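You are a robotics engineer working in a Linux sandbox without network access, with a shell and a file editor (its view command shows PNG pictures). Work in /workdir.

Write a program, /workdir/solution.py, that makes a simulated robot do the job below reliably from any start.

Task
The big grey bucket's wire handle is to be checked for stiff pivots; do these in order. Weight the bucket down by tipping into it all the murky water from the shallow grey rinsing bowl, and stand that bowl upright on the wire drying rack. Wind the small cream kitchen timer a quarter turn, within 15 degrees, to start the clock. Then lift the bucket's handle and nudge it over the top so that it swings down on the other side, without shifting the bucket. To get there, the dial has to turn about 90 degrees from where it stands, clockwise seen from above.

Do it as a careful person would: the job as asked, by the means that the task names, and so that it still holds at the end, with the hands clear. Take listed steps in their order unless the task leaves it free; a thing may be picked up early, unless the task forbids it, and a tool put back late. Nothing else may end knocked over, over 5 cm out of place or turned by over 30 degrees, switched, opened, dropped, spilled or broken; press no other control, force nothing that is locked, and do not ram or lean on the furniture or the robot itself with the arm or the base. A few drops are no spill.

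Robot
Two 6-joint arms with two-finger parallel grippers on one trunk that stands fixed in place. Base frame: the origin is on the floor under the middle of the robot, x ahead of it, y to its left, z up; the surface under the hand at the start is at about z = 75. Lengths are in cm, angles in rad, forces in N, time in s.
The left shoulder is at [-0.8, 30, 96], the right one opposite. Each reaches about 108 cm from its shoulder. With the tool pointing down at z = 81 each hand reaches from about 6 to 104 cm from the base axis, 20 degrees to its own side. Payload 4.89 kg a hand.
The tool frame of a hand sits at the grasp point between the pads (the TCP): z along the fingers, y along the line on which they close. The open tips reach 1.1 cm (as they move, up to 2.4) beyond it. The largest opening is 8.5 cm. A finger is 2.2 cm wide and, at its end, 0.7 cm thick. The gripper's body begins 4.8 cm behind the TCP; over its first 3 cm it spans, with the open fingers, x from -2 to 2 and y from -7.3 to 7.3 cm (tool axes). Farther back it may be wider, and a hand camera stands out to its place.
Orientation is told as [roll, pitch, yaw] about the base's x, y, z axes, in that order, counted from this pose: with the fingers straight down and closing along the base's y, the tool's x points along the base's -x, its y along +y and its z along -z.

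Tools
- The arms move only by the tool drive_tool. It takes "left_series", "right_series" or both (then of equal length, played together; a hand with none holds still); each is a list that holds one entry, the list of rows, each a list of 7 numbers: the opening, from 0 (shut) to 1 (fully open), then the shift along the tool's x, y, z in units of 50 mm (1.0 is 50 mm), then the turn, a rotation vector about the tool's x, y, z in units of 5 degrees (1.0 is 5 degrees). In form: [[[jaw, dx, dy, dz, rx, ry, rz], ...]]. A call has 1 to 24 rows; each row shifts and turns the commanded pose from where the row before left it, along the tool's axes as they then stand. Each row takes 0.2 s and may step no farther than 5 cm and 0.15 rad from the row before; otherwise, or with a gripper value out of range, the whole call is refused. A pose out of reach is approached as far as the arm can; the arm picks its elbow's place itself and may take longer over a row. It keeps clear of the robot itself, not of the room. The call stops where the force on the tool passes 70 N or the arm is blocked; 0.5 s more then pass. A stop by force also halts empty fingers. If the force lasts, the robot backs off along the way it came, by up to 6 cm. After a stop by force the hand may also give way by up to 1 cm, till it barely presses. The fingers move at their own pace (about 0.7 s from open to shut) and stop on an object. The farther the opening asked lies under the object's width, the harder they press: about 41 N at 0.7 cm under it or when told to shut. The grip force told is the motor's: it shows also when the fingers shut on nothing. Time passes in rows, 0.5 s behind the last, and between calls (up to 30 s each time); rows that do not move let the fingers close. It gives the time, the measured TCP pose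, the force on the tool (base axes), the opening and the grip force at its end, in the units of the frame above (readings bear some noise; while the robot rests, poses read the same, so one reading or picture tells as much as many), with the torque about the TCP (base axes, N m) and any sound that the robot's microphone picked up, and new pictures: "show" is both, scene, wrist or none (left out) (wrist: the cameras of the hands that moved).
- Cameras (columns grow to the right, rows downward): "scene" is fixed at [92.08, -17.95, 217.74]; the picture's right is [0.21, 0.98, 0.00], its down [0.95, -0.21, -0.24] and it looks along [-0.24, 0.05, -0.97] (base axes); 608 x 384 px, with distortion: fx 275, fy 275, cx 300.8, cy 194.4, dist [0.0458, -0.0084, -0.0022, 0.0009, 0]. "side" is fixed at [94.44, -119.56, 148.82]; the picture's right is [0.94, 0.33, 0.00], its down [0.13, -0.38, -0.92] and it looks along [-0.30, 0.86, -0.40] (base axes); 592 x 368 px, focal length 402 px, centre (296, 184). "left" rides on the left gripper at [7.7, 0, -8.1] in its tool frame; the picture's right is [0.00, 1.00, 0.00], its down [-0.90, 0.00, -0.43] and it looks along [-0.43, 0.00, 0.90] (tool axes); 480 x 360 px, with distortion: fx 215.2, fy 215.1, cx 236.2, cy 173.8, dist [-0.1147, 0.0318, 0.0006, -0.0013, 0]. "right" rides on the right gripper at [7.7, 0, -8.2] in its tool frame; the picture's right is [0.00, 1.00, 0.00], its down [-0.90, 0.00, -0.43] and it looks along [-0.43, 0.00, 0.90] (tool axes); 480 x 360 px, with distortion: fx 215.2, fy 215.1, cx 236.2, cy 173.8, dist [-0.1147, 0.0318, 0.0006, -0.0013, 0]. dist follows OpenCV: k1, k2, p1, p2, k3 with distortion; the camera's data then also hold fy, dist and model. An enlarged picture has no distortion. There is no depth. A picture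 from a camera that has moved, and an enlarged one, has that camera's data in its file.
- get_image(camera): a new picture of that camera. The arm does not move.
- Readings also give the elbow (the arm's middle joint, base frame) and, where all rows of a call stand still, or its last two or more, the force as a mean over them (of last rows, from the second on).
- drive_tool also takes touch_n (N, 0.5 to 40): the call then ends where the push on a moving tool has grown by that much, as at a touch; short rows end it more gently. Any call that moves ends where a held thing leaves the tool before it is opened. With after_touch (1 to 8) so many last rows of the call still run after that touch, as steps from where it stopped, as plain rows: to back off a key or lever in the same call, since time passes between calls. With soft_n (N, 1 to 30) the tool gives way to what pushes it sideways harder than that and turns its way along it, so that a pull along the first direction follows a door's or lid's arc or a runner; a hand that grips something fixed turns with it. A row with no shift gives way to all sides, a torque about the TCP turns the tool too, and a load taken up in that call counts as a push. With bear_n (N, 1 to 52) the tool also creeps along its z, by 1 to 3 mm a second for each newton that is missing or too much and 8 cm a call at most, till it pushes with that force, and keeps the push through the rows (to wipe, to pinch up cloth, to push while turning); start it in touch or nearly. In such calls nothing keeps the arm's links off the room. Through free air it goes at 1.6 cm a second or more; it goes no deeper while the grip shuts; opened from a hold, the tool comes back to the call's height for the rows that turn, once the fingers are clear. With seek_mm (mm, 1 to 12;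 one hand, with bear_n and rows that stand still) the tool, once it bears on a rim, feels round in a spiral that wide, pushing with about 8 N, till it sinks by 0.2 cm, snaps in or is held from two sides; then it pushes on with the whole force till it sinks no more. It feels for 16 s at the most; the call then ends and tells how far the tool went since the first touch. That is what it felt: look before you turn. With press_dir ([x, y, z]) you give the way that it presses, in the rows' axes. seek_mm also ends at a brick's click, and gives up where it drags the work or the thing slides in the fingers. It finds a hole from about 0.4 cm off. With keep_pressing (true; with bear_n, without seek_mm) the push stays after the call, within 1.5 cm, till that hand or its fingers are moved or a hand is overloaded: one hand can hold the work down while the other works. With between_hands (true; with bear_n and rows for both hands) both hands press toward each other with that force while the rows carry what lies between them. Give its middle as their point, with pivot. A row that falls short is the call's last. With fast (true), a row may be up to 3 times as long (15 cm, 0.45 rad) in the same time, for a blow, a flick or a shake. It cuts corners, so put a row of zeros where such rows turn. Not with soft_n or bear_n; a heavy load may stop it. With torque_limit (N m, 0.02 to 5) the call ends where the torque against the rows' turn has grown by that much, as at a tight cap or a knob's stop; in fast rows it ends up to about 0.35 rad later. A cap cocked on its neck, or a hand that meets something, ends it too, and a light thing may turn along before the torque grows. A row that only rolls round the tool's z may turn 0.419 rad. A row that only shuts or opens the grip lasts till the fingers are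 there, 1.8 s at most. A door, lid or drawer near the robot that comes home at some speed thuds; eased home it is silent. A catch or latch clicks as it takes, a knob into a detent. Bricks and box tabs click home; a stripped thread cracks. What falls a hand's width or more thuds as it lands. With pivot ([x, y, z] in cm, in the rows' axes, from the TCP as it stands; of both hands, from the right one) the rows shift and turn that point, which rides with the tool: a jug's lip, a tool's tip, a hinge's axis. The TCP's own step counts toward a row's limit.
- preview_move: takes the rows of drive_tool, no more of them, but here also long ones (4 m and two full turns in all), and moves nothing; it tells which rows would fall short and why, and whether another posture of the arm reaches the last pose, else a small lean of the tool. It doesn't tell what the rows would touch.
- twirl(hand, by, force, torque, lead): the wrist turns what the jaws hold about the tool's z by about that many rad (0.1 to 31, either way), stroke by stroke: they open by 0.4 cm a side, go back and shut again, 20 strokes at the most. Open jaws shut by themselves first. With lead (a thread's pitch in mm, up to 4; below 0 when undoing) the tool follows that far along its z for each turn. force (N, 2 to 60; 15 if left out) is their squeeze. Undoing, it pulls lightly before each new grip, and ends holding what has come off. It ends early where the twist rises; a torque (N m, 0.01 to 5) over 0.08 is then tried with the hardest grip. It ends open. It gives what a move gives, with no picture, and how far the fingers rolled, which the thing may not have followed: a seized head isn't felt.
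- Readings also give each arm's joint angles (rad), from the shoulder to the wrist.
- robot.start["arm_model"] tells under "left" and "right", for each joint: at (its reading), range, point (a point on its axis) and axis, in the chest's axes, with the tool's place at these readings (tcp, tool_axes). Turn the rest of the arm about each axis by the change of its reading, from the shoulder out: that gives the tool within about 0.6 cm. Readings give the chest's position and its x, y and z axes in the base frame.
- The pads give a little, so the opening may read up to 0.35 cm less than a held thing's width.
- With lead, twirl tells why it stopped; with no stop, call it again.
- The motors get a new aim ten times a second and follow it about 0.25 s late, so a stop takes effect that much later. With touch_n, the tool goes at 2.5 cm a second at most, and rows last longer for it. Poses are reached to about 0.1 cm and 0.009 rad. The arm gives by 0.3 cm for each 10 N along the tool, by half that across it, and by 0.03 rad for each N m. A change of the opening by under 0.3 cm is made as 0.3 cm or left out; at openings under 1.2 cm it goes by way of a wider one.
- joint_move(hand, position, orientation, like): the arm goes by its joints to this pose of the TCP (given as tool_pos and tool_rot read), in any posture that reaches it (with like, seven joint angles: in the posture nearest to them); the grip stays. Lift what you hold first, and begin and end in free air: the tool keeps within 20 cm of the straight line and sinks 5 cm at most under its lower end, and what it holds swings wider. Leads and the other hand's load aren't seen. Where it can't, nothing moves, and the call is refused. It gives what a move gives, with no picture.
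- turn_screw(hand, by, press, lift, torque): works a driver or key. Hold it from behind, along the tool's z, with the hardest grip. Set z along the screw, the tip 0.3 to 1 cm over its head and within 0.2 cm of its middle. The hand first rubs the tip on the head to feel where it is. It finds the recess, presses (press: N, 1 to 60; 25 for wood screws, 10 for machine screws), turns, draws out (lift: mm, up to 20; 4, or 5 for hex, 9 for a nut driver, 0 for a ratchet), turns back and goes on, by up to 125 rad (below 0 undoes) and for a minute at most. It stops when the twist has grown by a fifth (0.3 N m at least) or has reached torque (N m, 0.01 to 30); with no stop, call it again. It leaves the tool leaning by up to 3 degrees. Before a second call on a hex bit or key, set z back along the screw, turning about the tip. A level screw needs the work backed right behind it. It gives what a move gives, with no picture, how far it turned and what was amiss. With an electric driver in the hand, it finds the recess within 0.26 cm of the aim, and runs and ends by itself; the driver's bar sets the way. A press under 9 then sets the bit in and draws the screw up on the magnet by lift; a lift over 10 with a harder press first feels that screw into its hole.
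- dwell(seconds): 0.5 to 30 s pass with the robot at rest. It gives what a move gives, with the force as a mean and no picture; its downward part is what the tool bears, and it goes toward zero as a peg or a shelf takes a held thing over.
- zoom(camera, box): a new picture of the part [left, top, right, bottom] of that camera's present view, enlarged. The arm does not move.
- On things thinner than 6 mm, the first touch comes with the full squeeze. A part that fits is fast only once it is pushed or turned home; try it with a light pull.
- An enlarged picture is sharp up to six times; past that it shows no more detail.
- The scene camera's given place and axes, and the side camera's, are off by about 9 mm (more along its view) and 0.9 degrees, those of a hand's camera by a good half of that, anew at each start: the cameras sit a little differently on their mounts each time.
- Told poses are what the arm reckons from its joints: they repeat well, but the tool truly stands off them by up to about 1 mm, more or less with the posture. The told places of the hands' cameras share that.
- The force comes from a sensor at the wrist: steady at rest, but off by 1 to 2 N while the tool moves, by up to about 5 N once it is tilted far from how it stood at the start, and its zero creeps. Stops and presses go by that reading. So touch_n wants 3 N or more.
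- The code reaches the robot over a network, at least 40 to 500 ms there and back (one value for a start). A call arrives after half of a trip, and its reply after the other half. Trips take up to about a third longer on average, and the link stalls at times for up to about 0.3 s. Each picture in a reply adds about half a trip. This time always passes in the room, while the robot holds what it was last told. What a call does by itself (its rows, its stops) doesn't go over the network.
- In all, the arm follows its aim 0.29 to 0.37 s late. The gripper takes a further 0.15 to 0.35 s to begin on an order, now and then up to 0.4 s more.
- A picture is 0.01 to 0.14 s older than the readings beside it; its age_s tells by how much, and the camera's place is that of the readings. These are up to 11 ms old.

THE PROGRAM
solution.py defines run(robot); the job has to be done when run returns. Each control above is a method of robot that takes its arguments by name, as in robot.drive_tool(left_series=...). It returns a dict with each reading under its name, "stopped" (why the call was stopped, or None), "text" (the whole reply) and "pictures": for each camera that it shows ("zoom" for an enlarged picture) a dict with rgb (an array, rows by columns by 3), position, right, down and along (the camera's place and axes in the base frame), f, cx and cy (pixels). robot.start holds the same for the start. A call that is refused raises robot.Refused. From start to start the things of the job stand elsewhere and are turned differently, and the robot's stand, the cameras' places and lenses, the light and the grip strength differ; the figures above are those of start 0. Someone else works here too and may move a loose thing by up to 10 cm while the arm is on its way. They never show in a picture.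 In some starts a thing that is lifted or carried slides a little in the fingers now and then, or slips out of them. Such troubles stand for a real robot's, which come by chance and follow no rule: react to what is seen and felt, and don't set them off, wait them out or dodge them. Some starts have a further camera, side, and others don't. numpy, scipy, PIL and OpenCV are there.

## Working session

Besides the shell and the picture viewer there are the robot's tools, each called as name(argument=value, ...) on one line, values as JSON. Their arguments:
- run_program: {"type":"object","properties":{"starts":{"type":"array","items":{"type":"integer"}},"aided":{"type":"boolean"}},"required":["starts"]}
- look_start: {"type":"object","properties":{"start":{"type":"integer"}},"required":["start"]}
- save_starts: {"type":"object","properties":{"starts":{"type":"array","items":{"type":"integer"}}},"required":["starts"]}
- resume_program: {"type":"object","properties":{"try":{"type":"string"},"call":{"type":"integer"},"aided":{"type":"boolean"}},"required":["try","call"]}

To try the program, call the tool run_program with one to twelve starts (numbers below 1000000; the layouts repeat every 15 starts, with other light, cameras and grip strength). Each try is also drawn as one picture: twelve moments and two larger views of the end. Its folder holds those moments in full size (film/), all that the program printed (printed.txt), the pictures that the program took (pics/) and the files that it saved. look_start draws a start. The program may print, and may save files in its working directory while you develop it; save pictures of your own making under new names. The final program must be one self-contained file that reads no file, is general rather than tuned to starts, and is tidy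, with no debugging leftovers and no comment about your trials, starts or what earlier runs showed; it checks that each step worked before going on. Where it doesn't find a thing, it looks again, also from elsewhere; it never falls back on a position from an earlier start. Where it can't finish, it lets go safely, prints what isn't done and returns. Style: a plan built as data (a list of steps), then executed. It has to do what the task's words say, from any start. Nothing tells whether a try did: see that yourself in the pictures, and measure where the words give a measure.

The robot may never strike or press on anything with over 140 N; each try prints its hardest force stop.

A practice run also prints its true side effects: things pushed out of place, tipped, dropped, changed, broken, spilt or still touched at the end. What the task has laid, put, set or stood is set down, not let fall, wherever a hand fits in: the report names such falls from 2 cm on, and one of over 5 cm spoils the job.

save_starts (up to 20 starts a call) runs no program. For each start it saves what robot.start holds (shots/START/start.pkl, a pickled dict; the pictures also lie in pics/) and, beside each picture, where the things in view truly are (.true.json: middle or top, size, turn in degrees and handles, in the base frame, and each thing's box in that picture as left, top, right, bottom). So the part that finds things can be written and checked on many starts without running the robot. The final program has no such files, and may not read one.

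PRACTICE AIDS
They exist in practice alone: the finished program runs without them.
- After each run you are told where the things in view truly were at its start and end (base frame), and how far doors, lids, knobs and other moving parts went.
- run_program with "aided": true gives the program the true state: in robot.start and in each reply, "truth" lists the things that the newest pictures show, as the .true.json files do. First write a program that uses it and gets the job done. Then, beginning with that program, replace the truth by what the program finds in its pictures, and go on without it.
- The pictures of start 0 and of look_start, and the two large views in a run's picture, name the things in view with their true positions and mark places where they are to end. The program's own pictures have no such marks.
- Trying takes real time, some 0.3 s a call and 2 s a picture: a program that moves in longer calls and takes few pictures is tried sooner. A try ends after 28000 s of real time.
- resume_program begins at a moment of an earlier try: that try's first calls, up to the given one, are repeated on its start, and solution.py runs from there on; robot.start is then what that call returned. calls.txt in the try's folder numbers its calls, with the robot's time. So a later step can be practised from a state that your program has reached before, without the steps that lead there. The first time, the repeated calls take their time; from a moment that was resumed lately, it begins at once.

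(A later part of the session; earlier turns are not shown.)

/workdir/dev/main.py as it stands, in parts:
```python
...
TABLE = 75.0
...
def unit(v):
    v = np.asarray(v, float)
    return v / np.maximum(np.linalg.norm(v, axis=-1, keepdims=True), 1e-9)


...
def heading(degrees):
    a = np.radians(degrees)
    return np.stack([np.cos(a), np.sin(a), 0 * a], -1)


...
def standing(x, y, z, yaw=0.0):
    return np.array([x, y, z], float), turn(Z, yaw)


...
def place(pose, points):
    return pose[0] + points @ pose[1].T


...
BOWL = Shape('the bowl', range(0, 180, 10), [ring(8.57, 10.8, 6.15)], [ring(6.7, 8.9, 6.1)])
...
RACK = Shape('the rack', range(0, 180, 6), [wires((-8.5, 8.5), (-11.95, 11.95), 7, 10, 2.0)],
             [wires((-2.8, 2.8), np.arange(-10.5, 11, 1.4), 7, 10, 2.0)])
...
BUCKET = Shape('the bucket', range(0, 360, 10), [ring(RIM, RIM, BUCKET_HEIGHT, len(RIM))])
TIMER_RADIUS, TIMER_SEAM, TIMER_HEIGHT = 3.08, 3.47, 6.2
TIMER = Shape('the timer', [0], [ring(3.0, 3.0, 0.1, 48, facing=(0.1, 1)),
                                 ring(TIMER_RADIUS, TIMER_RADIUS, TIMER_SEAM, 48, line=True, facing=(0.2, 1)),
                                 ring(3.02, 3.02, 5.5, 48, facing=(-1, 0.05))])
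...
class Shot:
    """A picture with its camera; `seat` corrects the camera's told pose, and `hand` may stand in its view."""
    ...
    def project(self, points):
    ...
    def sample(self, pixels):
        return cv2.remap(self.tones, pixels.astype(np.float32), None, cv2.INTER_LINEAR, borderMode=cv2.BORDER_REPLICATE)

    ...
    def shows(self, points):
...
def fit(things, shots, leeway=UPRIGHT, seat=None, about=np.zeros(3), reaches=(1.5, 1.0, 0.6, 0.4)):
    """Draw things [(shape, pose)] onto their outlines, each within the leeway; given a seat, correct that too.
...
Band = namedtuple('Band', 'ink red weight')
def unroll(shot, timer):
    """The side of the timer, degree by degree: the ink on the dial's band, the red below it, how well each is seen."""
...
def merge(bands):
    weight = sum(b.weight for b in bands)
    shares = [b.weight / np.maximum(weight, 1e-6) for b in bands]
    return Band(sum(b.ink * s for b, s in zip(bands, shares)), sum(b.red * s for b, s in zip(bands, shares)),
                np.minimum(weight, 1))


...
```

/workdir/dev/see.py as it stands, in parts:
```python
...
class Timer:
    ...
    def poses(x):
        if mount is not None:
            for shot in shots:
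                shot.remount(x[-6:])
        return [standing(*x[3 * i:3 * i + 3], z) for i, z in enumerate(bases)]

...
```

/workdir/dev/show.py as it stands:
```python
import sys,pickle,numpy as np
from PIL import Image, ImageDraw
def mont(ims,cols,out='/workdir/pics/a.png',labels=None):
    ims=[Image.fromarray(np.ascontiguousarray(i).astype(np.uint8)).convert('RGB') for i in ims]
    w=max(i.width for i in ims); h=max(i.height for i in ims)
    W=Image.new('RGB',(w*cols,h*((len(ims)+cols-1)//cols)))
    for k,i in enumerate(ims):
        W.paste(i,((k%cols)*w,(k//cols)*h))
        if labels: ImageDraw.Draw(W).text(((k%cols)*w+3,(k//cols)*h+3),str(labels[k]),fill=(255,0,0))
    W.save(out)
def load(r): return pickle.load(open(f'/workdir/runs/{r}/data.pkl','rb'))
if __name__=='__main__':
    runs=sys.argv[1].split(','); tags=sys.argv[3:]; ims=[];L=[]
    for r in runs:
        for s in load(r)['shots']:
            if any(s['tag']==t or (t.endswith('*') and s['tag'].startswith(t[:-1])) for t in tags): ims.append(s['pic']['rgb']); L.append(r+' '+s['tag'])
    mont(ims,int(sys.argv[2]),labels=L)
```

```bash
cd /workdir/runs; cut -c1-260 012_start28/log.txt | grep -v 'fit<\?.*candidates' | head -220
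```

```text
   0.0 == take the left arm out of the way
   8.5 == end True cpu 0.0 w 8.53
   8.5 == find the bowl, the bucket and the rack
  25.3   preview: right hand would fall short: row 4, 5 (row 4: joint 3 at its end (1 is at the shoulder); short by 4.0 cm and 0.279 rad; no clear posture reaches the last pose from here; it does with the tool turned b
  25.3   preview: right hand would fall short: row 2, 3, 4, 5 (row 2: joint 6 at its end (1 is at the shoulder); short by 6.0 cm and 1.518 rad; no clear posture reaches the last pose from here; it does with the tool tu
  32.0   fit survey_table<<module><_run_code [0, 1, 2, 3, 4, 5] ('bowl', 'q0.42', ('err', array([-0.09,  0.3 ,  0.  ]), 'yaw 1.0 tilt 0.0/0')) ('bucket', 'q0.60', ('err', array([-0.08,  0.27]), 'yaw 0.5')) ('rack', 'q0.53', ('err', array([-0.05,  0.44]), 'yaw 
  32.0   fit survey_table<<module><_run_code [0, 1, 2, 3, 4, 5] ('bowl', 'q0.40', ('err', array([-0.15,  0.27,  0.  ]), 'yaw 1.2 tilt 0.0/0')) ('bucket', 'q0.64', ('err', array([-0.09,  0.27]), 'yaw 0.4')) ('rack', 'q0.51', ('err', array([-0.06,  0.45]), 'yaw 
  32.0   fit survey_table<<module><_run_code [6] ('bowl', 'q0.32', ('err', array([-0.15,  0.27,  0.  ]), 'yaw 1.2 tilt 0.0/0')) ('bucket', 'q0.43', ('err', array([-0.09,  0.27]), 'yaw 0.4')) ('rack', 'q0.49', ('err', array([-0.06,  0.45]), 'yaw 0.1')) seat [-0
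  32.0 == end True cpu 6.1 w 8.53
  32.0 == take hold of the bowl
  45.0   fit refind<g<find_again [7] ('bowl', 'q0.70', ('err', array([0.07, 0.21, 0.  ]), 'yaw -1.3 tilt 0.0/0'))
  45.0   refind ('err', array([0.07, 0.21, 0.  ]), 'yaw -1.3 tilt 0.0/0')
  47.8   fit refind<g<find_again [8] ('bowl', 'q0.66', ('err', array([0.07, 0.16, 0.  ]), 'yaw -2.4 tilt 0.0/0'))
  47.8   refind ('err', array([0.07, 0.16, 0.  ]), 'yaw -2.4 tilt 0.0/0')
  55.6   fit watch_load<carry<take_bowl [9] ('bowl', 'q0.62', ('err', array([ 0.31,  0.22, -0.42]), 'yaw -3.0 tilt 1.9/1'))
  55.6   fit watch_load<carry<take_bowl [9] ('bowl', 'q0.52', ('err', array([-0.04, -0.  , -0.22]), 'yaw -2.6 tilt 1.8/1'))
  55.6   fit watch_load<carry<take_bowl [9] ('bowl', 'q0.34', ('err', array([0.22, 0.54, 0.75]), 'yaw -1.4 tilt 6.9/1'))
  55.6   fit watch_load<carry<take_bowl [9] ('bowl', 'q0.34', ('err', array([-1.23, -1.44, -1.22]), 'yaw -4.7 tilt 15.5/1'))
  55.6   fit watch_load<carry<take_bowl [9] ('bowl', 'q0.34', ('err', array([0.32, 0.73, 1.39]), 'yaw -0.5 tilt 12.2/1'))
  55.6 == end True cpu 0.6 w 1.4
  55.6 == tip the water into the bucket
  59.8   fit watch_load<carry<tip_water [10] ('bowl', 'q0.56', ('err', array([ 0.3 ,  0.27, -0.16]), 'yaw -3.1 tilt 2.5/2'))
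  59.8   fit watch_load<carry<tip_water [10] ('bowl', 'q0.30', ('err', array([ 0.42,  0.03, -0.88]), 'yaw -4.5 tilt 3.8/2'))
  59.8   fit watch_load<carry<tip_water [10] ('bowl', 'q0.43', ('err', array([1.29, 0.69, 0.05]), 'yaw -5.3 tilt 6.6/2'))
  59.8   fit watch_load<carry<tip_water [10] ('bowl', 'q0.29', ('err', array([ 0.05, -0.71, -1.99]), 'yaw -6.4 tilt 14.7/2'))
  59.8   fit watch_load<carry<tip_water [10] ('bowl', 'q0.35', ('err', array([1.16, 0.85, 1.1 ]), 'yaw -4.6 tilt 11.5/2'))
  64.8   fit watch_load<carry<tip_water [11] ('bowl', 'q0.44', ('err', array([-0.05,  0.04, -0.22]), 'yaw -2.8 tilt 1.9/1'))
  64.8   fit watch_load<carry<tip_water [11] ('bowl', 'q0.50', ('err', array([-0.23,  0.06, -0.12]), 'yaw -2.6 tilt 2.5/1'))
  64.8   fit watch_load<carry<tip_water [11] ('bowl', 'q0.35', ('err', array([0.32, 0.09, 0.86]), 'yaw -3.2 tilt 5.2/1'))
  64.8   fit watch_load<carry<tip_water [11] ('bowl', 'q0.25', ('err', array([-0.45,  0.17, -1.17]), 'yaw -1.7 tilt 9.7/1'))
  64.8   fit watch_load<carry<tip_water [11] ('bowl', 'q0.45', ('err', array([0.24, 0.4 , 1.42]), 'yaw -1.5 tilt 9.0/1'))
  64.8   fit refind<g<tip_water [12] ('bucket', 'q0.40', ('err', array([-0.08,  0.38]), 'yaw 0.5'))
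  64.8   refind ('err', array([0.47, 0.76]), 'yaw -8.5')
  70.7   fit watch_load<carry<tip_water [13] ('bowl', 'q0.52', ('err', array([-0.51,  0.17, -0.06]), 'yaw -2.4 tilt 1.0/1'))
  70.7   fit watch_load<carry<tip_water [13] ('bowl', 'q0.35', ('err', array([-0.74,  0.14, -0.57]), 'yaw -3.1 tilt 4.5/1'))
  70.7   fit watch_load<carry<tip_water [13] ('bowl', 'q0.31', ('err', array([-0.06,  0.12,  0.45]), 'yaw -2.8 tilt 5.2/1'))
  70.7   fit watch_load<carry<tip_water [13] ('bowl', 'q0.36', ('err', array([-2.39,  0.15, -1.14]), 'yaw -4.6 tilt 14.8/1'))
  70.7   fit watch_load<carry<tip_water [13] ('bowl', 'q0.38', ('err', array([0.38, 0.06, 1.36]), 'yaw -2.8 tilt 11.4/1'))
  70.7   fit refind<g<tip_water [13] ('bucket', 'q0.28', ('err', array([-0.33, -0.31]), 'yaw 21.5'))
  70.7   refind ('err', array([-0.07,  0.51]), 'yaw 132.6')
  73.2   dwell [1.1, -2.0, -3.9]
  78.2   fit watch_load<tip_water<<module> [14] ('bowl', 'q0.46', ('err', array([-0.59,  0.24,  0.02]), 'yaw 7.4 tilt 39.1/40'))
  78.2   fit watch_load<tip_water<<module> [14] ('bowl', 'q0.33', ('err', array([-0.84,  0.51, -0.37]), 'yaw 9.8 tilt 39.9/40'))
  78.2   fit watch_load<tip_water<<module> [14] ('bowl', 'q0.44', ('err', array([-0.6 ,  0.23,  0.04]), 'yaw 7.6 tilt 39.3/40'))
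  78.2   fit watch_load<tip_water<<module> [14] ('bowl', 'q0.33', ('err', array([-2.57,  0.84, -0.55]), 'yaw 14.7 tilt 39.3/40'))
  78.2   fit watch_load<tip_water<<module> [14] ('bowl', 'q0.30', ('err', array([ 0.11, -0.74,  0.92]), 'yaw 0.1 tilt 38.0/40'))
  83.2   fit watch_load<tip_water<<module> [15] ('bowl', 'q0.52', ('err', array([-0.61,  0.23,  0.26]), 'yaw 48.2 tilt 74.3/76'))
  83.2   fit watch_load<tip_water<<module> [15] ('bowl', 'q0.36', ('err', array([-0.57,  0.23,  0.3 ]), 'yaw 51.4 tilt 78.2/76'))
  83.2   fit watch_load<tip_water<<module> [15] ('bowl', 'q0.48', ('err', array([-0.58,  0.26,  0.24]), 'yaw 48.0 tilt 74.3/76'))
  83.2   fit watch_load<tip_water<<module> [15] ('bowl', 'q0.36', ('err', array([-1.43,  1.93, -0.48]), 'yaw 58.5 tilt 73.2/76'))
  83.2   fit watch_load<tip_water<<module> [15] ('bowl', 'q0.34', ('err', array([ 0.59, -1.35,  0.06]), 'yaw 36.3 tilt 75.0/76'))
  87.1   fit watch_load<tip_water<<module> [16] ('bowl', 'q0.54', ('err', array([-0.65,  0.04,  0.2 ]), 'yaw -40.0 tilt 106.6/107'))
  87.1   fit watch_load<tip_water<<module> [16] ('bowl', 'q0.42', ('err', array([-0.84,  0.65,  0.27]), 'yaw -36.6 tilt 105.8/107'))
  87.1   fit watch_load<tip_water<<module> [16] ('bowl', 'q0.39', ('err', array([-0.66, -0.02,  0.01]), 'yaw -40.3 tilt 105.4/107'))
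  87.1   fit watch_load<tip_water<<module> [16] ('bowl', 'q0.34', ('err', array([-2.32,  0.93,  0.76]), 'yaw -27.6 tilt 104.4/107'))
  87.1   fit watch_load<tip_water<<module> [16] ('bowl', 'q0.38', ('err', array([ 0.65, -0.9 , -0.36]), 'yaw -51.1 tilt 109.0/107'))
  89.9   dwell [1.6, -3.4, 0.1]
  92.2   dwell [1.5, -3.3, 0.1]
  99.4   dwell [0.4, -0.9, 0.2]
  99.4 PRINT bowl tipped to 107 degrees, about 410 ml poured
  99.4 == end True cpu 1.5 w 1.44
  99.4 == stand the bowl on the rack
  99.4   fit watch_load<rack_bowl<<module> [17] ('bowl', 'q0.55', ('err', array([-0.68,  0.22,  0.06]), 'yaw -1.6 tilt 0.9/3'))
  99.4   fit watch_load<rack_bowl<<module> [17] ('bowl', 'q0.26', ('err', array([-0.79,  0.02, -0.47]), 'yaw -3.3 tilt 3.2/3'))
  99.4   fit watch_load<rack_bowl<<module> [17] ('bowl', 'q0.30', ('err', array([-0.62,  0.06,  0.04]), 'yaw -2.8 tilt 6.4/3'))
  99.4   fit watch_load<rack_bowl<<module> [17] ('bowl', 'q0.37', ('err', array([-2.4 ,  0.17, -1.14]), 'yaw -3.7 tilt 13.1/3'))
  99.4   fit watch_load<rack_bowl<<module> [17] ('bowl', 'q0.38', ('err', array([0.18, 0.06, 1.21]), 'yaw -2.2 tilt 10.8/3'))
 107.5   fit watch_load<rack_bowl<<module> [18] ('bowl', 'q0.50', ('err', array([ 0.63,  0.23, -0.07]), 'yaw -3.9 tilt 1.3/2'))
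 107.5   fit watch_load<rack_bowl<<module> [18] ('bowl', 'q0.43', ('err', array([ 0.66,  0.16, -0.37]), 'yaw -3.3 tilt 4.8/2'))
 107.5   fit watch_load<rack_bowl<<module> [18] ('bowl', 'q0.62', ('err', array([-0.69,  0.31, -0.44]), 'yaw -4.9 tilt 2.9/2'))
 107.5   fit watch_load<rack_bowl<<module> [18] ('bowl', 'q0.37', ('err', array([ 2.16,  0.49, -1.21]), 'yaw -5.6 tilt 14.8/2'))
 107.5   fit watch_load<rack_bowl<<module> [18] ('bowl', 'q0.32', ('err', array([-0.61,  0.39,  1.45]), 'yaw -5.9 tilt 11.4/2'))
 107.5   fit refind<g<rack_bowl [18] ('rack', 'q0.49', ('err', array([-0.37,  0.23]), 'yaw -0.3'))
 107.5   refind ('err', array([-0.37,  0.23]), 'yaw -0.3')
 111.3   fit watch_load<carry<rack_bowl [19] ('bowl', 'q0.60', ('err', array([-0.86,  0.43, -0.73]), 'yaw -4.9 tilt 1.4/2'))
 111.3   fit watch_load<carry<rack_bowl [19] ('bowl', 'q0.42', ('err', array([1.3 , 0.31, 0.1 ]), 'yaw -3.9 tilt 9.4/2'))
 111.3   fit watch_load<carry<rack_bowl [19] ('bowl', 'q0.39', ('err', array([0.26, 0.06, 1.04]), 'yaw -2.9 tilt 5.7/2'))
 111.3   fit watch_load<carry<rack_bowl [19] ('bowl', 'q0.37', ('err', array([ 0.28,  0.9 , -2.18]), 'yaw -6.5 tilt 14.3/2'))
 111.3   fit watch_load<carry<rack_bowl [19] ('bowl', 'q0.37', ('err', array([-1.18,  0.14,  0.99]), 'yaw -3.9 tilt 11.1/2'))
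 114.4   fit watch_load<carry<set_down [20] ('bowl', 'q0.65', ('err', array([-0.21,  0.24, -0.21]), 'yaw -4.3 tilt 2.4/3'))
 114.4   fit watch_load<carry<set_down [20] ('bowl', 'q0.31', ('err', array([1.65, 0.23, 0.19]), 'yaw -3.9 tilt 10.2/3'))
 114.4   fit watch_load<carry<set_down [20] ('bowl', 'q0.37', ('err', array([-2.18,  0.23, -1.04]), 'yaw -5.0 tilt 9.1/3'))
 114.4   fit watch_load<carry<set_down [20] ('bowl', 'q0.30', ('err', array([-0.05,  0.64, -2.55]), 'yaw -5.4 tilt 14.2/3'))
 114.4   fit watch_load<carry<set_down [20] ('bowl', 'q0.25', ('err', array([-1.36,  0.15,  0.63]), 'yaw -4.6 tilt 10.5/3'))
 119.7   STOP stopped in row 20 (right hand): the force on the tool changed by as much as was asked; the commanded pose now  [-0.6, 0.6, -1.3] 1.44
 125.1   fit refind<g<find_again [21] ('bowl', 'q0.38', ('err', array([-0.74,  0.89, -0.15]), 'yaw -13.0 tilt 8.5/0'))
 125.1   refind ('err', array([-0.15,  0.14, -0.26]), 'yaw -1.4 tilt 1.1/0')
 125.1 == end True cpu 1.4 w 4.72
 125.1 == find the timer and read its dial
 125.1   creaminess 0.0696342
 125.1   creaminess -0.49183828
 125.1   creaminess -0.08042002
 125.1   creaminess -0.30308643
 125.1   creaminess -0.9696533
 125.1   creaminess -0.85259473
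 125.1   creaminess -0.07524061
 125.1   creaminess -0.17886195
 125.1   creaminess -0.044841766
 125.1   creaminess -0.2899121
 131.0   fit refind<g<read_band [22] ('timer', 'q0.50', ('err', array([0.03, 0.38]), 'yaw 0.0'))
 131.0   refind ('err', array([0.03, 0.38]), 'yaw 0.0')
 131.0   fit read_band<find_timer<study_dial [23] ('timer', 'q0.77', ('err', array([0.1 , 0.23]), 'yaw 0.0'))
 131.0   tick_strength 0.5911410426811758
 134.7   fit refind<g<read_band [24] ('timer', 'q0.45', ('err', array([0.26, 0.28]), 'yaw 0.0'))
 134.7   refind ('err', array([0.26, 0.28]), 'yaw 0.0')
 134.7   fit read_band<band_from<study_dial [25] ('timer', 'q0.76', ('err', array([0.16, 0.2 ]), 'yaw 0.0'))
 134.7   tick_strength 0.5767383120231329
 139.5   fit refind<g<read_band [26] ('timer', 'q0.45', ('err', array([-0.05,  0.27]), 'yaw 0.0'))
 139.5   refind ('err', array([-0.05,  0.27]), 'yaw 0.0')
 139.5   fit read_band<band_from<study_dial [27] ('timer', 'q0.77', ('err', array([0.  , 0.26]), 'yaw 0.0'))
 139.5   tick_strength 0.5753585053606574
 144.4   fit refind<g<read_band [28] ('timer', 'q0.47', ('err', array([-0.09, -0.  ]), 'yaw 0.0'))
 144.4   refind ('err', array([-0.09, -0.  ]), 'yaw 0.0')
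 144.4   fit read_band<band_from<study_dial [29] ('timer', 'q0.74', ('err', array([-0.05,  0.1 ]), 'yaw 0.0'))
 144.4   tick_strength 0.5546823482850485
 149.5   fit refind<g<read_band [30] ('timer', 'q0.31', ('err', array([ 0.41, -0.23]), 'yaw 0.0'))
 149.5   refind ('err', array([ 0.41, -0.23]), 'yaw 0.0')
 149.5   fit read_band<band_from<study_dial [31] ('timer', 'q0.75', ('err', array([0.08, 0.05]), 'yaw 0.0'))
 149.5   tick_strength 0.5727705691840757
 149.5 == end True cpu 2.8 w 8.53
 149.5 == wind the timer a quarter turn
 149.5   preview: right hand would fall short: row 2, 3, 4, 5, 6, 7 (row 2: joint 6 at its end (1 is at the shoulder); short by 3.0 cm and 0.105 rad; another posture of the arm reaches the last pose)
 149.5   preview: right hand would fall short: row 7 (row 7: joint 6 at its end (1 is at the shoulder); short by 0.2 cm and 1.518 rad; another posture of the arm reaches the last pose)
 157.1   fit refind<g<find_again [32] ('timer', 'q0.57', ('err', array([-0.09,  0.24]), 'yaw 0.0'))
 157.1   refind ('err', array([-0.09,  0.24]), 'yaw 0.0')
 176.5   fit refind<g<read_band [33] ('timer', 'q0.35', ('err', array([ 0.33, -0.07]), 'yaw 0.0'))
 176.5   refind ('err', array([ 0.33, -0.07]), 'yaw 0.0')
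 176.5   fit read_band<band_from<dial_reading [34] ('timer', 'q0.71', ('err', array([0.06, 0.07]), 'yaw 0.0'))
 176.5   tick_strength 0.5438462866412583
 176.5   dial_turn (np.float64(90.02101948716967), np.float64(0.7724893453948914))
 176.5 PRINT dial turned by 90 degrees
 176.5 == end True cpu 0.3 w 8.48
 176.5 == swing the bucket's handle over
 176.5   preview: right hand would fall short: row 2, 3, 4, 5 (row 2: joint 6 at its end (1 is at the shoulder); short by 25.5 cm and 0.82 rad; another posture of the arm reaches the last pose)
 194.8   fit see_handle<swing_handle<<module> [37] ('bucket', 'q0.44', ('err', array([-0.31,  0.16]), 'yaw -2.3')) seat [-0.12 -0.49  0.52] [-0.06 -0.15 -0.11]
 194.8   handle_contrast 0.22623682
 200.0   fit refind<g<swing_handle [38] ('bucket', 'q0.00', ('err', array([-0.31,  0.16]), 'yaw -2.3'))
 200.0   refind None
 217.8   preview: left hand would fall short: row 4, 5 (row 4: joint 6 at its end (1 is at the shoulder); short by 22.6 cm and 0.89 rad; another posture of the arm reaches the last pose)
 226.0   fit see_handle<swing_handle<<module> [39] ('bucket', 'q0.75', ('err', array([-0.31,  0.16]), 'yaw -2.3')) seat [-0.63  0.02 -1.52] [-0.6  -0.02  0.04]
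 226.0   handle_contrast 0.13937426
 226.0 == end True cpu 0.7 w 8.53
 226.0 == take the hands clear
 228.7 == end True cpu 0.0 w 8.53
 228.7 PRINT all done
```

View /workdir/runs/012_start28/film.png

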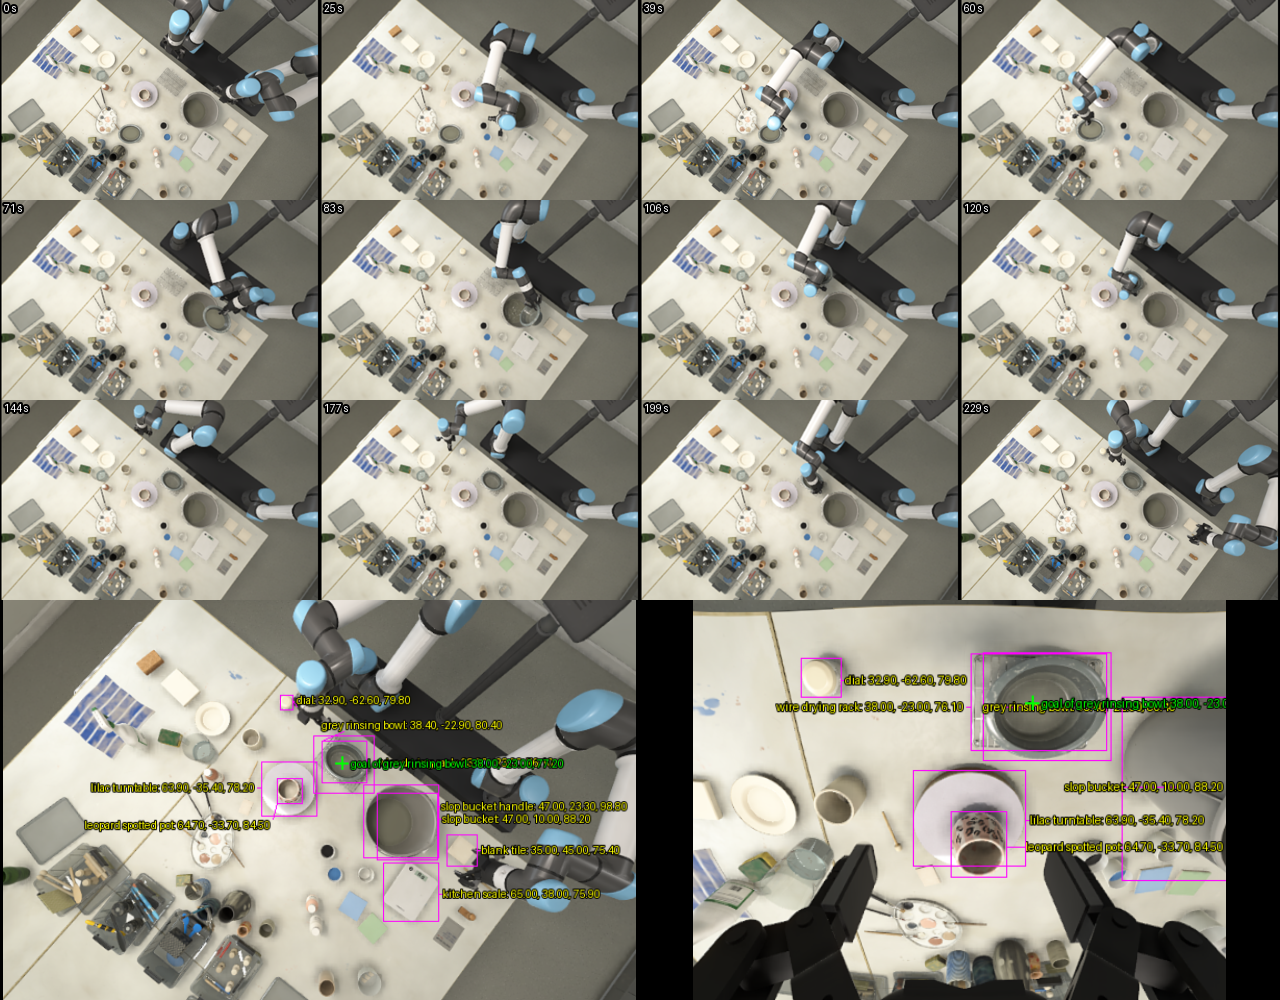

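```bash
cd /workdir/runs; cut -c1-260 012_start29/log.txt | grep -v 'fit<\?.*candidates' | grep -v watch_load | head -150; grep -h 'fit survey' 012_start2*/log.txt | cut -c1-500
```

```text
   0.0 == take the left arm out of the way
   7.2 == end True cpu 0.0 w 8.53
   7.2 == find the bowl, the bucket and the rack
  21.3   preview: right hand would fall short: row 4, 5 (row 4: joint 3 at its end (1 is at the shoulder); short by 4.2 cm and 0.279 rad; no clear posture reaches the last pose from here; it does with the tool turned b
  21.3   preview: right hand would fall short: row 2, 3, 4, 5 (row 2: joint 6 at its end (1 is at the shoulder); short by 5.9 cm and 1.518 rad; no clear posture reaches the last pose from here; it does with the tool tu
  26.8   fit survey_table<<module><_run_code [0, 1, 2, 3, 4, 5] ('bowl', 'q0.25', ('err', array([-0.77, -0.35,  0.  ]), 'yaw 38.3 tilt 0.0/0')) ('bucket', 'q0.54', ('err', array([-0.11,  0.18]), 'yaw 1.9')) ('rack', 'q0.69', ('err', array([0.03, 0.2 ]), 'yaw -
  26.8   fit survey_table<<module><_run_code [0, 1, 2, 3, 4, 5] ('bowl', 'q0.27', ('err', array([-1.07, -0.51,  0.  ]), 'yaw 43.7 tilt 0.0/0')) ('bucket', 'q0.50', ('err', array([-0.02,  0.15]), 'yaw -2.4')) ('rack', 'q0.77', ('err', array([0.03, 0.12]), 'yaw 
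  45.3   preview: right hand would fall short: row 3, 4, 5 (row 3: joint 6 at its end (1 is at the shoulder); short by 2.1 cm and 0.122 rad; another posture of the arm reaches the last pose)
  53.2   fit survey_table<<module><_run_code [0, 1, 2, 3, 4, 5, 6, 7, 8, 9, 10] ('bowl', 'q0.70', ('err', array([ 0.12, -0.05,  0.  ]), 'yaw 0.6 tilt 0.0/0')) ('bucket', 'q0.74', ('err', array([0.07, 0.05]), 'yaw -1.0')) ('rack', 'q0.73', ('err', array([0.07, 
  53.2   fit survey_table<<module><_run_code [0, 1, 2, 3, 4, 5, 6, 7, 8, 9, 10] ('bowl', 'q0.67', ('err', array([ 0.14, -0.05,  0.  ]), 'yaw 0.4 tilt 0.0/0')) ('bucket', 'q0.75', ('err', array([0.07, 0.04]), 'yaw 0.8')) ('rack', 'q0.75', ('err', array([0.06, 0
  53.2   fit survey_table<<module><_run_code [11] ('bowl', 'q0.40', ('err', array([ 0.14, -0.05,  0.  ]), 'yaw 0.4 tilt 0.0/0')) ('bucket', 'q0.55', ('err', array([0.07, 0.04]), 'yaw 0.8')) ('rack', 'q0.51', ('err', array([0.06, 0.08]), 'yaw 0.3')) seat [ 0.01
  53.2 == end True cpu 14.6 w 8.53
  53.2 == take hold of the bowl
  66.9   fit refind<g<find_again [12] ('bowl', 'q0.68', ('err', array([0.09, 0.01, 0.  ]), 'yaw 0.6 tilt 0.0/0'))
  66.9   refind ('err', array([0.09, 0.01, 0.  ]), 'yaw 0.6 tilt 0.0/0')
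  69.0   fit refind<g<find_again [13] ('bowl', 'q0.66', ('err', array([ 0.09, -0.04,  0.  ]), 'yaw 0.3 tilt 0.0/0'))
  69.0   refind ('err', array([ 0.09, -0.04,  0.  ]), 'yaw 0.3 tilt 0.0/0')
  76.2 == end True cpu 0.6 w 1.48
  76.2 == tip the water into the bucket
  84.2   fit refind<g<tip_water [17] ('bucket', 'q0.47', ('err', array([-0.02, -0.04]), 'yaw -3.3'))
  84.2   refind ('err', array([-0.02, -0.04]), 'yaw -3.3')
  89.1   fit refind<g<tip_water [18] ('bucket', 'q0.52', ('err', array([-0.46,  0.43]), 'yaw 6.9'))
  89.1   refind ('err', array([-0.46,  0.43]), 'yaw 6.9')
  91.1   dwell [0.2, -0.3, -4.3]
 105.8   dwell [4.0, -2.0, -1.1]
 107.9   dwell [4.0, -2.0, -1.0]
 114.5   dwell [-0.4, -0.1, -0.2]
 114.5 PRINT bowl tipped to 106 degrees, about 410 ml poured
 114.5 == end True cpu 1.4 w 1.48
 114.5 == stand the bowl on the rack
 121.5   fit refind<g<rack_bowl [23] ('rack', 'q0.65', ('err', array([-0.1 ,  0.14]), 'yaw -0.2'))
 121.5   refind ('err', array([-0.1 ,  0.14]), 'yaw -0.2')
 131.8   STOP stopped in row 18 (right hand): the force on the tool changed by as much as was asked; the commanded pose now  [0.6, 0.8, 0.0] 1.48
 136.7   fit refind<g<find_again [26] ('bowl', 'q0.55', ('err', array([-0.94,  0.12, -1.15]), 'yaw -10.2 tilt 3.3/0'))
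 136.7   refind ('err', array([ 0.17,  0.03, -0.01]), 'yaw -0.7 tilt 0.3/0')
 136.7 == end True cpu 1.4 w 4.67
 136.7 == find the timer and read its dial
 136.7   creaminess 0.028424025
 136.7   creaminess -1.0518986
 136.7   creaminess -0.40570325
 136.7   creaminess -0.085106686
 136.7   creaminess -0.13740619
 136.7   creaminess -0.493582
 136.7   creaminess -0.11459605
 136.7   creaminess -0.29896665
 136.7   creaminess -0.24989447
 136.7   creaminess -0.43381605
 143.2   fit refind<g<read_band [27] ('timer', 'q0.57', ('err', array([0.04, 0.09]), 'yaw 0.0'))
 143.2   refind ('err', array([0.04, 0.09]), 'yaw 0.0')
 143.2   fit read_band<find_timer<study_dial [28] ('timer', 'q0.81', ('err', array([ 0.1 , -0.06]), 'yaw 0.0'))
 143.2   tick_strength 0.5260253700283558
 145.9   fit refind<g<read_band [29] ('timer', 'q0.37', ('err', array([ 0.2 , -0.02]), 'yaw 0.0'))
 145.9   refind ('err', array([ 0.2 , -0.02]), 'yaw 0.0')
 145.9   fit read_band<band_from<study_dial [30] ('timer', 'q0.82', ('err', array([ 0.06, -0.05]), 'yaw 0.0'))
 145.9   tick_strength 0.46829971594725484
 149.8   fit refind<g<read_band [31] ('timer', 'q0.54', ('err', array([0.1 , 0.03]), 'yaw 0.0'))
 149.8   refind ('err', array([0.1 , 0.03]), 'yaw 0.0')
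 149.8   fit read_band<band_from<study_dial [32] ('timer', 'q0.78', ('err', array([0.15, 0.01]), 'yaw 0.0'))
 149.8   tick_strength 0.47827238819234247
 153.7   fit refind<g<read_band [33] ('timer', 'q0.56', ('err', array([0.05, 0.06]), 'yaw 0.0'))
 153.7   refind ('err', array([0.05, 0.06]), 'yaw 0.0')
 153.7   fit read_band<band_from<study_dial [34] ('timer', 'q0.80', ('err', array([0.08, 0.1 ]), 'yaw 0.0'))
 153.7   tick_strength 0.4858338138964992
 157.5   fit refind<g<read_band [35] ('timer', 'q0.54', ('err', array([ 0.1 , -0.01]), 'yaw 0.0'))
 157.5   refind ('err', array([ 0.1 , -0.01]), 'yaw 0.0')
 157.5   fit read_band<band_from<study_dial [36] ('timer', 'q0.80', ('err', array([-0.02,  0.05]), 'yaw 0.0'))
 157.5   tick_strength 0.47007267650045026
 157.5 == end True cpu 4.2 w 8.53
 157.5 == wind the timer a quarter turn
 157.5   preview: right hand would fall short: row 4, 5, 6 (row 4: joint 6 at its end (1 is at the shoulder); short by 0.6 cm and 0.017 rad; another posture of the arm reaches the last pose)
 157.5   preview: right hand would fall short: row 4, 5, 6, 7 (row 4: joint 6 at its end (1 is at the shoulder); short by 0.3 cm and 0.122 rad; another posture of the arm reaches the last pose)
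 163.5   fit refind<g<find_again [37] ('timer', 'q0.66', ('err', array([0.1, 0.1]), 'yaw 0.0'))
 163.5   refind ('err', array([0.1, 0.1]), 'yaw 0.0')
 179.0   fit refind<g<read_band [38] ('timer', 'q0.58', ('err', array([0.1 , 0.03]), 'yaw 0.0'))
 179.0   refind ('err', array([0.1 , 0.03]), 'yaw 0.0')
 179.0   fit read_band<band_from<dial_reading [39] ('timer', 'q0.79', ('err', array([ 0.14, -0.06]), 'yaw 0.0'))
 179.0   tick_strength 0.4821162679936803
 179.0   dial_turn (np.float64(34.63863310848302), np.float64(0.7817806071944531))
 181.9   fit refind<g<find_again [40] ('timer', 'q0.60', ('err', array([0.11, 0.04]), 'yaw 0.0'))
 181.9   refind ('err', array([0.11, 0.04]), 'yaw 0.0')
 196.4   fit refind<g<read_band [41] ('timer', 'q0.60', ('err', array([0.17, 0.1 ]), 'yaw 0.0'))
 196.4   refind ('err', array([0.17, 0.1 ]), 'yaw 0.0')
 196.4   fit read_band<band_from<dial_reading [42] ('timer', 'q0.85', ('err', array([0.2 , 0.01]), 'yaw 0.0'))
 196.4   tick_strength 0.47468223855155955
 196.4   dial_turn (np.float64(153.485098350861), np.float64(0.7512764599258211))
 199.3   fit refind<g<find_again [43] ('timer', 'q0.59', ('err', array([0.2 , 0.07]), 'yaw 0.0'))
 199.3   refind ('err', array([0.2 , 0.07]), 'yaw 0.0')
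 213.4   fit refind<g<read_band [44] ('timer', 'q0.55', ('err', array([0.13, 0.03]), 'yaw 0.0'))
 213.4   refind ('err', array([0.13, 0.03]), 'yaw 0.0')
 213.4   fit read_band<band_from<dial_reading [45] ('timer', 'q0.82', ('err', array([ 0.17, -0.05]), 'yaw 0.0'))
 213.4   tick_strength 0.48734233095902035
 213.4   dial_turn (np.float64(33.567950118728675), np.float64(0.7854024739901262))
 213.4 PRINT dial turned by 34 degrees
 213.4 PRINT wind the timer a quarter turn: the dial does not stand at a quarter turn
 213.4 == end False cpu 1.0 w 8.48
 213.4 == step back
 216.3 == end True cpu 0.0 w 8.48
 216.3 == wind the timer a quarter turn
 218.0   fit refind<g<read_band [46] ('timer', 'q0.52', ('err', array([0.14, 0.06]), 'yaw 0.0'))
 218.0   refind ('err', array([0.14, 0.06]), 'yaw 0.0')
 218.0   fit read_band<band_from<dial_reading [47] ('timer', 'q0.83', ('err', array([ 0.18, -0.04]), 'yaw 0.0'))
 218.0   tick_strength 0.49174443426314035
 218.0   dial_turn (np.float64(33.704878042601706), np.float64(0.6959975030043019))
 220.9   fit refind<g<find_again [48] ('timer', 'q0.61', ('err', array([0.18, 0.07]), 'yaw 0.0'))
 220.9   refind ('err', array([0.18, 0.07]), 'yaw 0.0')
 235.6   fit refind<g<read_band [49] ('timer', 'q0.60', ('err', array([0.12, 0.11]), 'yaw 0.0'))
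 235.6   refind ('err', array([0.12, 0.11]), 'yaw 0.0')
 235.6   fit read_band<band_from<dial_reading [50] ('timer', 'q0.82', ('err', array([0.16, 0.02]), 'yaw 0.0'))
 235.6   tick_strength 0.45559716592314364
 235.6   dial_turn (np.float64(153.4601801898035), np.float64(0.6914399629440654))
 238.5   fit refind<g<find_again [51] ('timer', 'q0.65', ('err', array([0.18, 0.09]), 'yaw 0.0'))
 238.5   refind ('err', array([0.18, 0.09]), 'yaw 0.0')
 252.7   fit refind<g<read_band [52] ('timer', 'q0.60', ('err', array([0.13, 0.1 ]), 'yaw 0.0'))
 252.7   refind ('err', array([0.13, 0.1 ]), 'yaw 0.0')
 252.7   fit read_band<band_from<dial_reading [53] ('timer', 'q0.83', ('err', array([0.19, 0.02]), 'yaw 0.0'))
 252.7   tick_strength 0.5002462765710806
 252.7   dial_turn (np.float64(95.97017659577335), np.float64(0.7448727763884114))
 252.7 PRINT dial turned by 96 degrees
 252.7 == end True cpu 0.8 w 8.48
 252.7 == swing the bucket's handle over
 264.9   fit see_handle<swing_handle<<module> [56] ('bucket', 'q0.62', ('err', array([0.01, 0.02]), 'yaw -0.0')) seat [-0.1  -0.24  0.11] [ 0.01 -0.85  0.39]
 264.9   handle_contrast 0.231215
 269.0   fit refind<g<swing_handle [57] ('bucket', 'q0.00', ('err', array([0.01, 0.02]), 'yaw -0.0'))
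 269.0   refind None
 285.0   preview: left hand would fall short: row 4, 5 (row 4: joint 6 at its end (1 is at the shoulder); short by 24.8 cm and 0.96 rad; another posture of the arm reaches the last pose)
 291.6   fit see_handle<swing_handle<<module> [58] ('bucket', 'q0.73', ('err', array([0.01, 0.02]), 'yaw -0.0')) seat [ 0.01 -0.   -0.5 ] [-0.03  0.26  0.02]
 291.6   handle_contrast 0.14859343
 291.6 == end True cpu 0.7 w 8.53
 291.6 == take the hands clear
 293.4 == end True cpu 0.0 w 8.53
 293.4 PRINT all done
  32.0   fit survey_table<<module><_run_code [0, 1, 2, 3, 4, 5] ('bowl', 'q0.42', ('err', array([-0.09,  0.3 ,  0.  ]), 'yaw 1.0 tilt 0.0/0')) ('bucket', 'q0.60', ('err', array([-0.08,  0.27]), 'yaw 0.5')) ('rack', 'q0.53', ('err', array([-0.05,  0.44]), 'yaw -0.1')) seat [-0.26 -0.48  0.2 ] [-0.16 -0.19 -0.04]
  32.0   fit survey_table<<module><_run_code [0, 1, 2, 3, 4, 5] ('bowl', 'q0.40', ('err', array([-0.15,  0.27,  0.  ]), 'yaw 1.2 tilt 0.0/0')) ('bucket', 'q0.64', ('err', array([-0.09,  0.27]), 'yaw 0.4')) ('rack', 'q0.51', ('err', array([-0.06,  0.45]), 'yaw 0.1')) seat [-0.25 -0.49  0.19] [-0.17 -0.21 -0.08]
  32.0   fit survey_table<<module><_run_code [6] ('bowl', 'q0.32', ('err', array([-0.15,  0.27,  0.  ]), 'yaw 1.2 tilt 0.0/0')) ('bucket', 'q0.43', ('err', array([-0.09,  0.27]), 'yaw 0.4')) ('rack', 'q0.49', ('err', array([-0.06,  0.45]), 'yaw 0.1')) seat [-0.02 -0.02 -1.74] [-0.08 -0.27  0.13]
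  26.8   fit survey_table<<module><_run_code [0, 1, 2, 3, 4, 5] ('bowl', 'q0.25', ('err', array([-0.77, -0.35,  0.  ]), 'yaw 38.3 tilt 0.0/0')) ('bucket', 'q0.54', ('err', array([-0.11,  0.18]), 'yaw 1.9')) ('rack', 'q0.69', ('err', array([0.03, 0.2 ]), 'yaw -0.1')) seat [-0.7  -0.11 -0.04] [ 0.02 -0.06  0.62]
  26.8   fit survey_table<<module><_run_code [0, 1, 2, 3, 4, 5] ('bowl', 'q0.27', ('err', array([-1.07, -0.51,  0.  ]), 'yaw 43.7 tilt 0.0/0')) ('bucket', 'q0.50', ('err', array([-0.02,  0.15]), 'yaw -2.4')) ('rack', 'q0.77', ('err', array([0.03, 0.12]), 'yaw -0.2')) seat [-0.43 -0.08  0.1 ] [ 0.11 -0.45  0.75]
  53.2   fit survey_table<<module><_run_code [0, 1, 2, 3, 4, 5, 6, 7, 8, 9, 10] ('bowl', 'q0.70', ('err', array([ 0.12, -0.05,  0.  ]), 'yaw 0.6 tilt 0.0/0')) ('bucket', 'q0.74', ('err', array([0.07, 0.05]), 'yaw -1.0')) ('rack', 'q0.73', ('err', array([0.07, 0.08]), 'yaw 0.3')) seat [-0.09 -0.2   0.18] [ 0.03 -0.82  0.38]
  53.2   fit survey_table<<module><_run_code [0, 1, 2, 3, 4, 5, 6, 7, 8, 9, 10] ('bowl', 'q0.67', ('err', array([ 0.14, -0.05,  0.  ]), 'yaw 0.4 tilt 0.0/0')) ('bucket', 'q0.75', ('err', array([0.07, 0.04]), 'yaw 0.8')) ('rack', 'q0.75', ('err', array([0.06, 0.08]), 'yaw 0.3')) seat [-0.09 -0.19  0.16] [ 0.04 -0.83  0.38]
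  53.2   fit survey_table<<module><_run_code [11] ('bowl', 'q0.40', ('err', array([ 0.14, -0.05,  0.  ]), 'yaw 0.4 tilt 0.0/0')) ('bucket', 'q0.55', ('err', array([0.07, 0.04]), 'yaw 0.8')) ('rack', 'q0.51', ('err', array([0.06, 0.08]), 'yaw 0.3')) seat [ 0.01 -1.68 -1.02] [-0.01  0.68  0.6 ]
```

```bash
cd /workdir/dev; cat > lib.py <<'E'
import pickle, numpy as np, importlib, types
import main as M
from main import *
from show import mont
np.set_printoptions(precision=2, suppress=True, linewidth=200)
def load(r): return pickle.load(open(f'/workdir/runs/{r}/data.pkl','rb'))['shots']
def shot(d, seat=None):
    h = types.SimpleNamespace(pose=d['pose'], width=d['width']) if d['pose'] else None
    s = Shot(d['pic'], d['seat'] if seat is None else seat, h); return s
def true(d, shape):
    T = d['truth']
    if shape is BOWL: t = T['grey rinsing bowl']; return standing(*t['centre'][:2], t['centre'][2]-3.2, t['yaw']+90)
    if shape is BUCKET: t = T['slop bucket']; return standing(*t['centre'][:2], TABLE, t['yaw']-90)
    if shape is RACK: t = T['wire drying rack']; return standing(*(t.get('top') or t['centre'])[:2], TABLE, t['yaw']+90)
    return standing(*T['dial']['centre'][:2], TABLE)
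def draw(d, s, things, k=2):
    import cv2
    im = cv2.resize(d['pic']['rgb'], None, fx=k, fy=k, interpolation=cv2.INTER_CUBIC)
    for shape, pose in things:
        for c in shape.curves:
            P = place(pose, c.points)
            for p, ok in zip(s.project(P), s.shows(P)):
                cv2.circle(im, tuple(int(round((v+0.5)*k-0.5)) for v in p), 1, (0,255,0) if ok else (255,0,0), -1)
    return im
E
cat > t3.py <<'E'
from lib import *
D=load('012_start29')
def band(i):
    s=shot(D[i]); t=fit([(TIMER,true(D[i],TIMER))],[s],reaches=(0.8,0.4,0.2)).poses[0]; return unroll(s,t)
bs=[band(i) for i in (30,32,34,36)]
b0=merge(bs); b1=band(39); b2=band(42)
import cv2
def im(b): return cv2.resize(np.clip(b.ink[::-1]*b.weight*400,0,255).astype(np.uint8),None,fx=4,fy=4)
mont([im(b) for b in (*bs,b0,b1,b2)],1,out='/workdir/pics/a.png')
mont([D[i]['pic']['rgb'] for i in (30,32,34,36,39,42)],3,out='/workdir/pics/b.png')
E
python t3.py
```

```text
(no output)
```

View /workdir/pics/a.png

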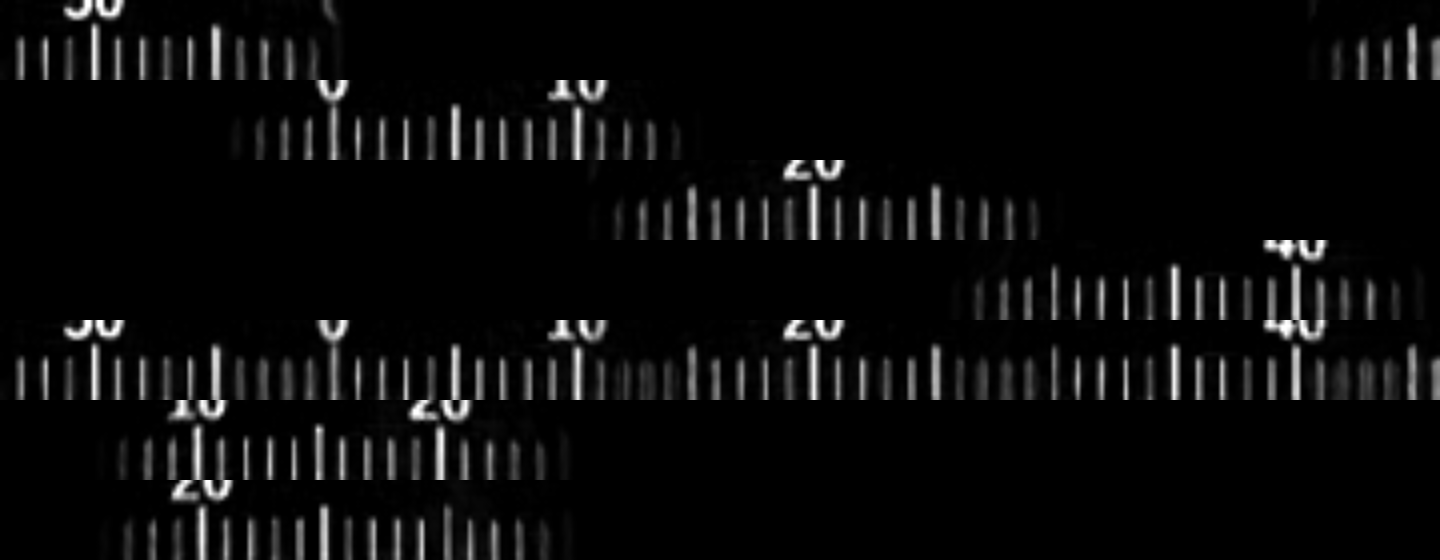

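View /workdir/pics/b.png

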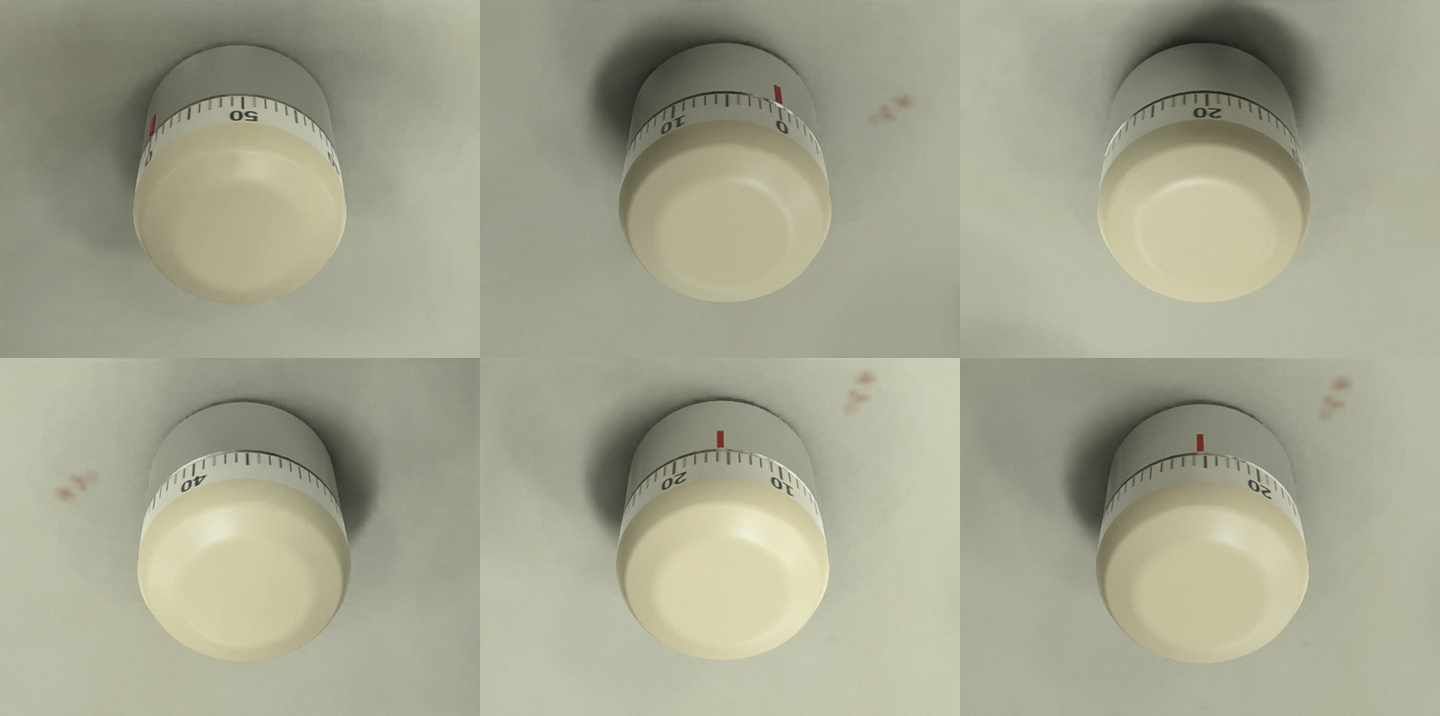

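```bash
cd /workdir/dev; cat > t3.py <<'E'
from lib import *
import cv2
def unroll2(shot, timer, R=3.1):
    outward = heading(np.arange(360.0))
    heights = TIMER_SEAM + np.r_[np.linspace(-0.55, -0.2, 6), np.linspace(0.15, 1.9, 36)]
    points = timer[0] + R * outward + heights[:, None, None] * Z
    tones = shot.sample(shot.project(points))
    facing = outward @ unit((shot.eye - timer[0]) * [1, 1, 0])
    weight = np.clip((facing - 0.5) * 5, 0, 1) * shot.shows(points).all(0)
    grey = np.tile(tones[6:].mean(-1), 2)
    ink = cv2.morphologyEx(np.roll(grey, 180, 1), cv2.MORPH_BLACKHAT, np.ones((1, 15)))[:, 180:540]
    red = (tones[:6] @ [1, -0.5, -0.5]).mean(0)
    return Band(ink, red - np.median(red[facing > 0.5]), weight)
ims=[]
for run,ids in (('012_start29',(30,32,34,36,39,42)),('012_start28',(25,27,29,31,34))):
    D=load(run)
    def band(i):
        s=shot(D[i]); t=fit([(TIMER,true(D[i],TIMER))],[s],reaches=(0.8,0.4,0.2)).poses[0]; return unroll2(s,t)
    bs=[band(i) for i in ids]
    def im(b): return cv2.resize(np.clip(b.ink[::-1]*b.weight*400,0,255).astype(np.uint8),None,fx=4,fy=3)
    ims+=[im(b) for b in (merge(bs[:4]),*bs[4:])]
mont(ims,1,out='/workdir/pics/a.png')
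E
python t3.py
```

```text
(no output)
```

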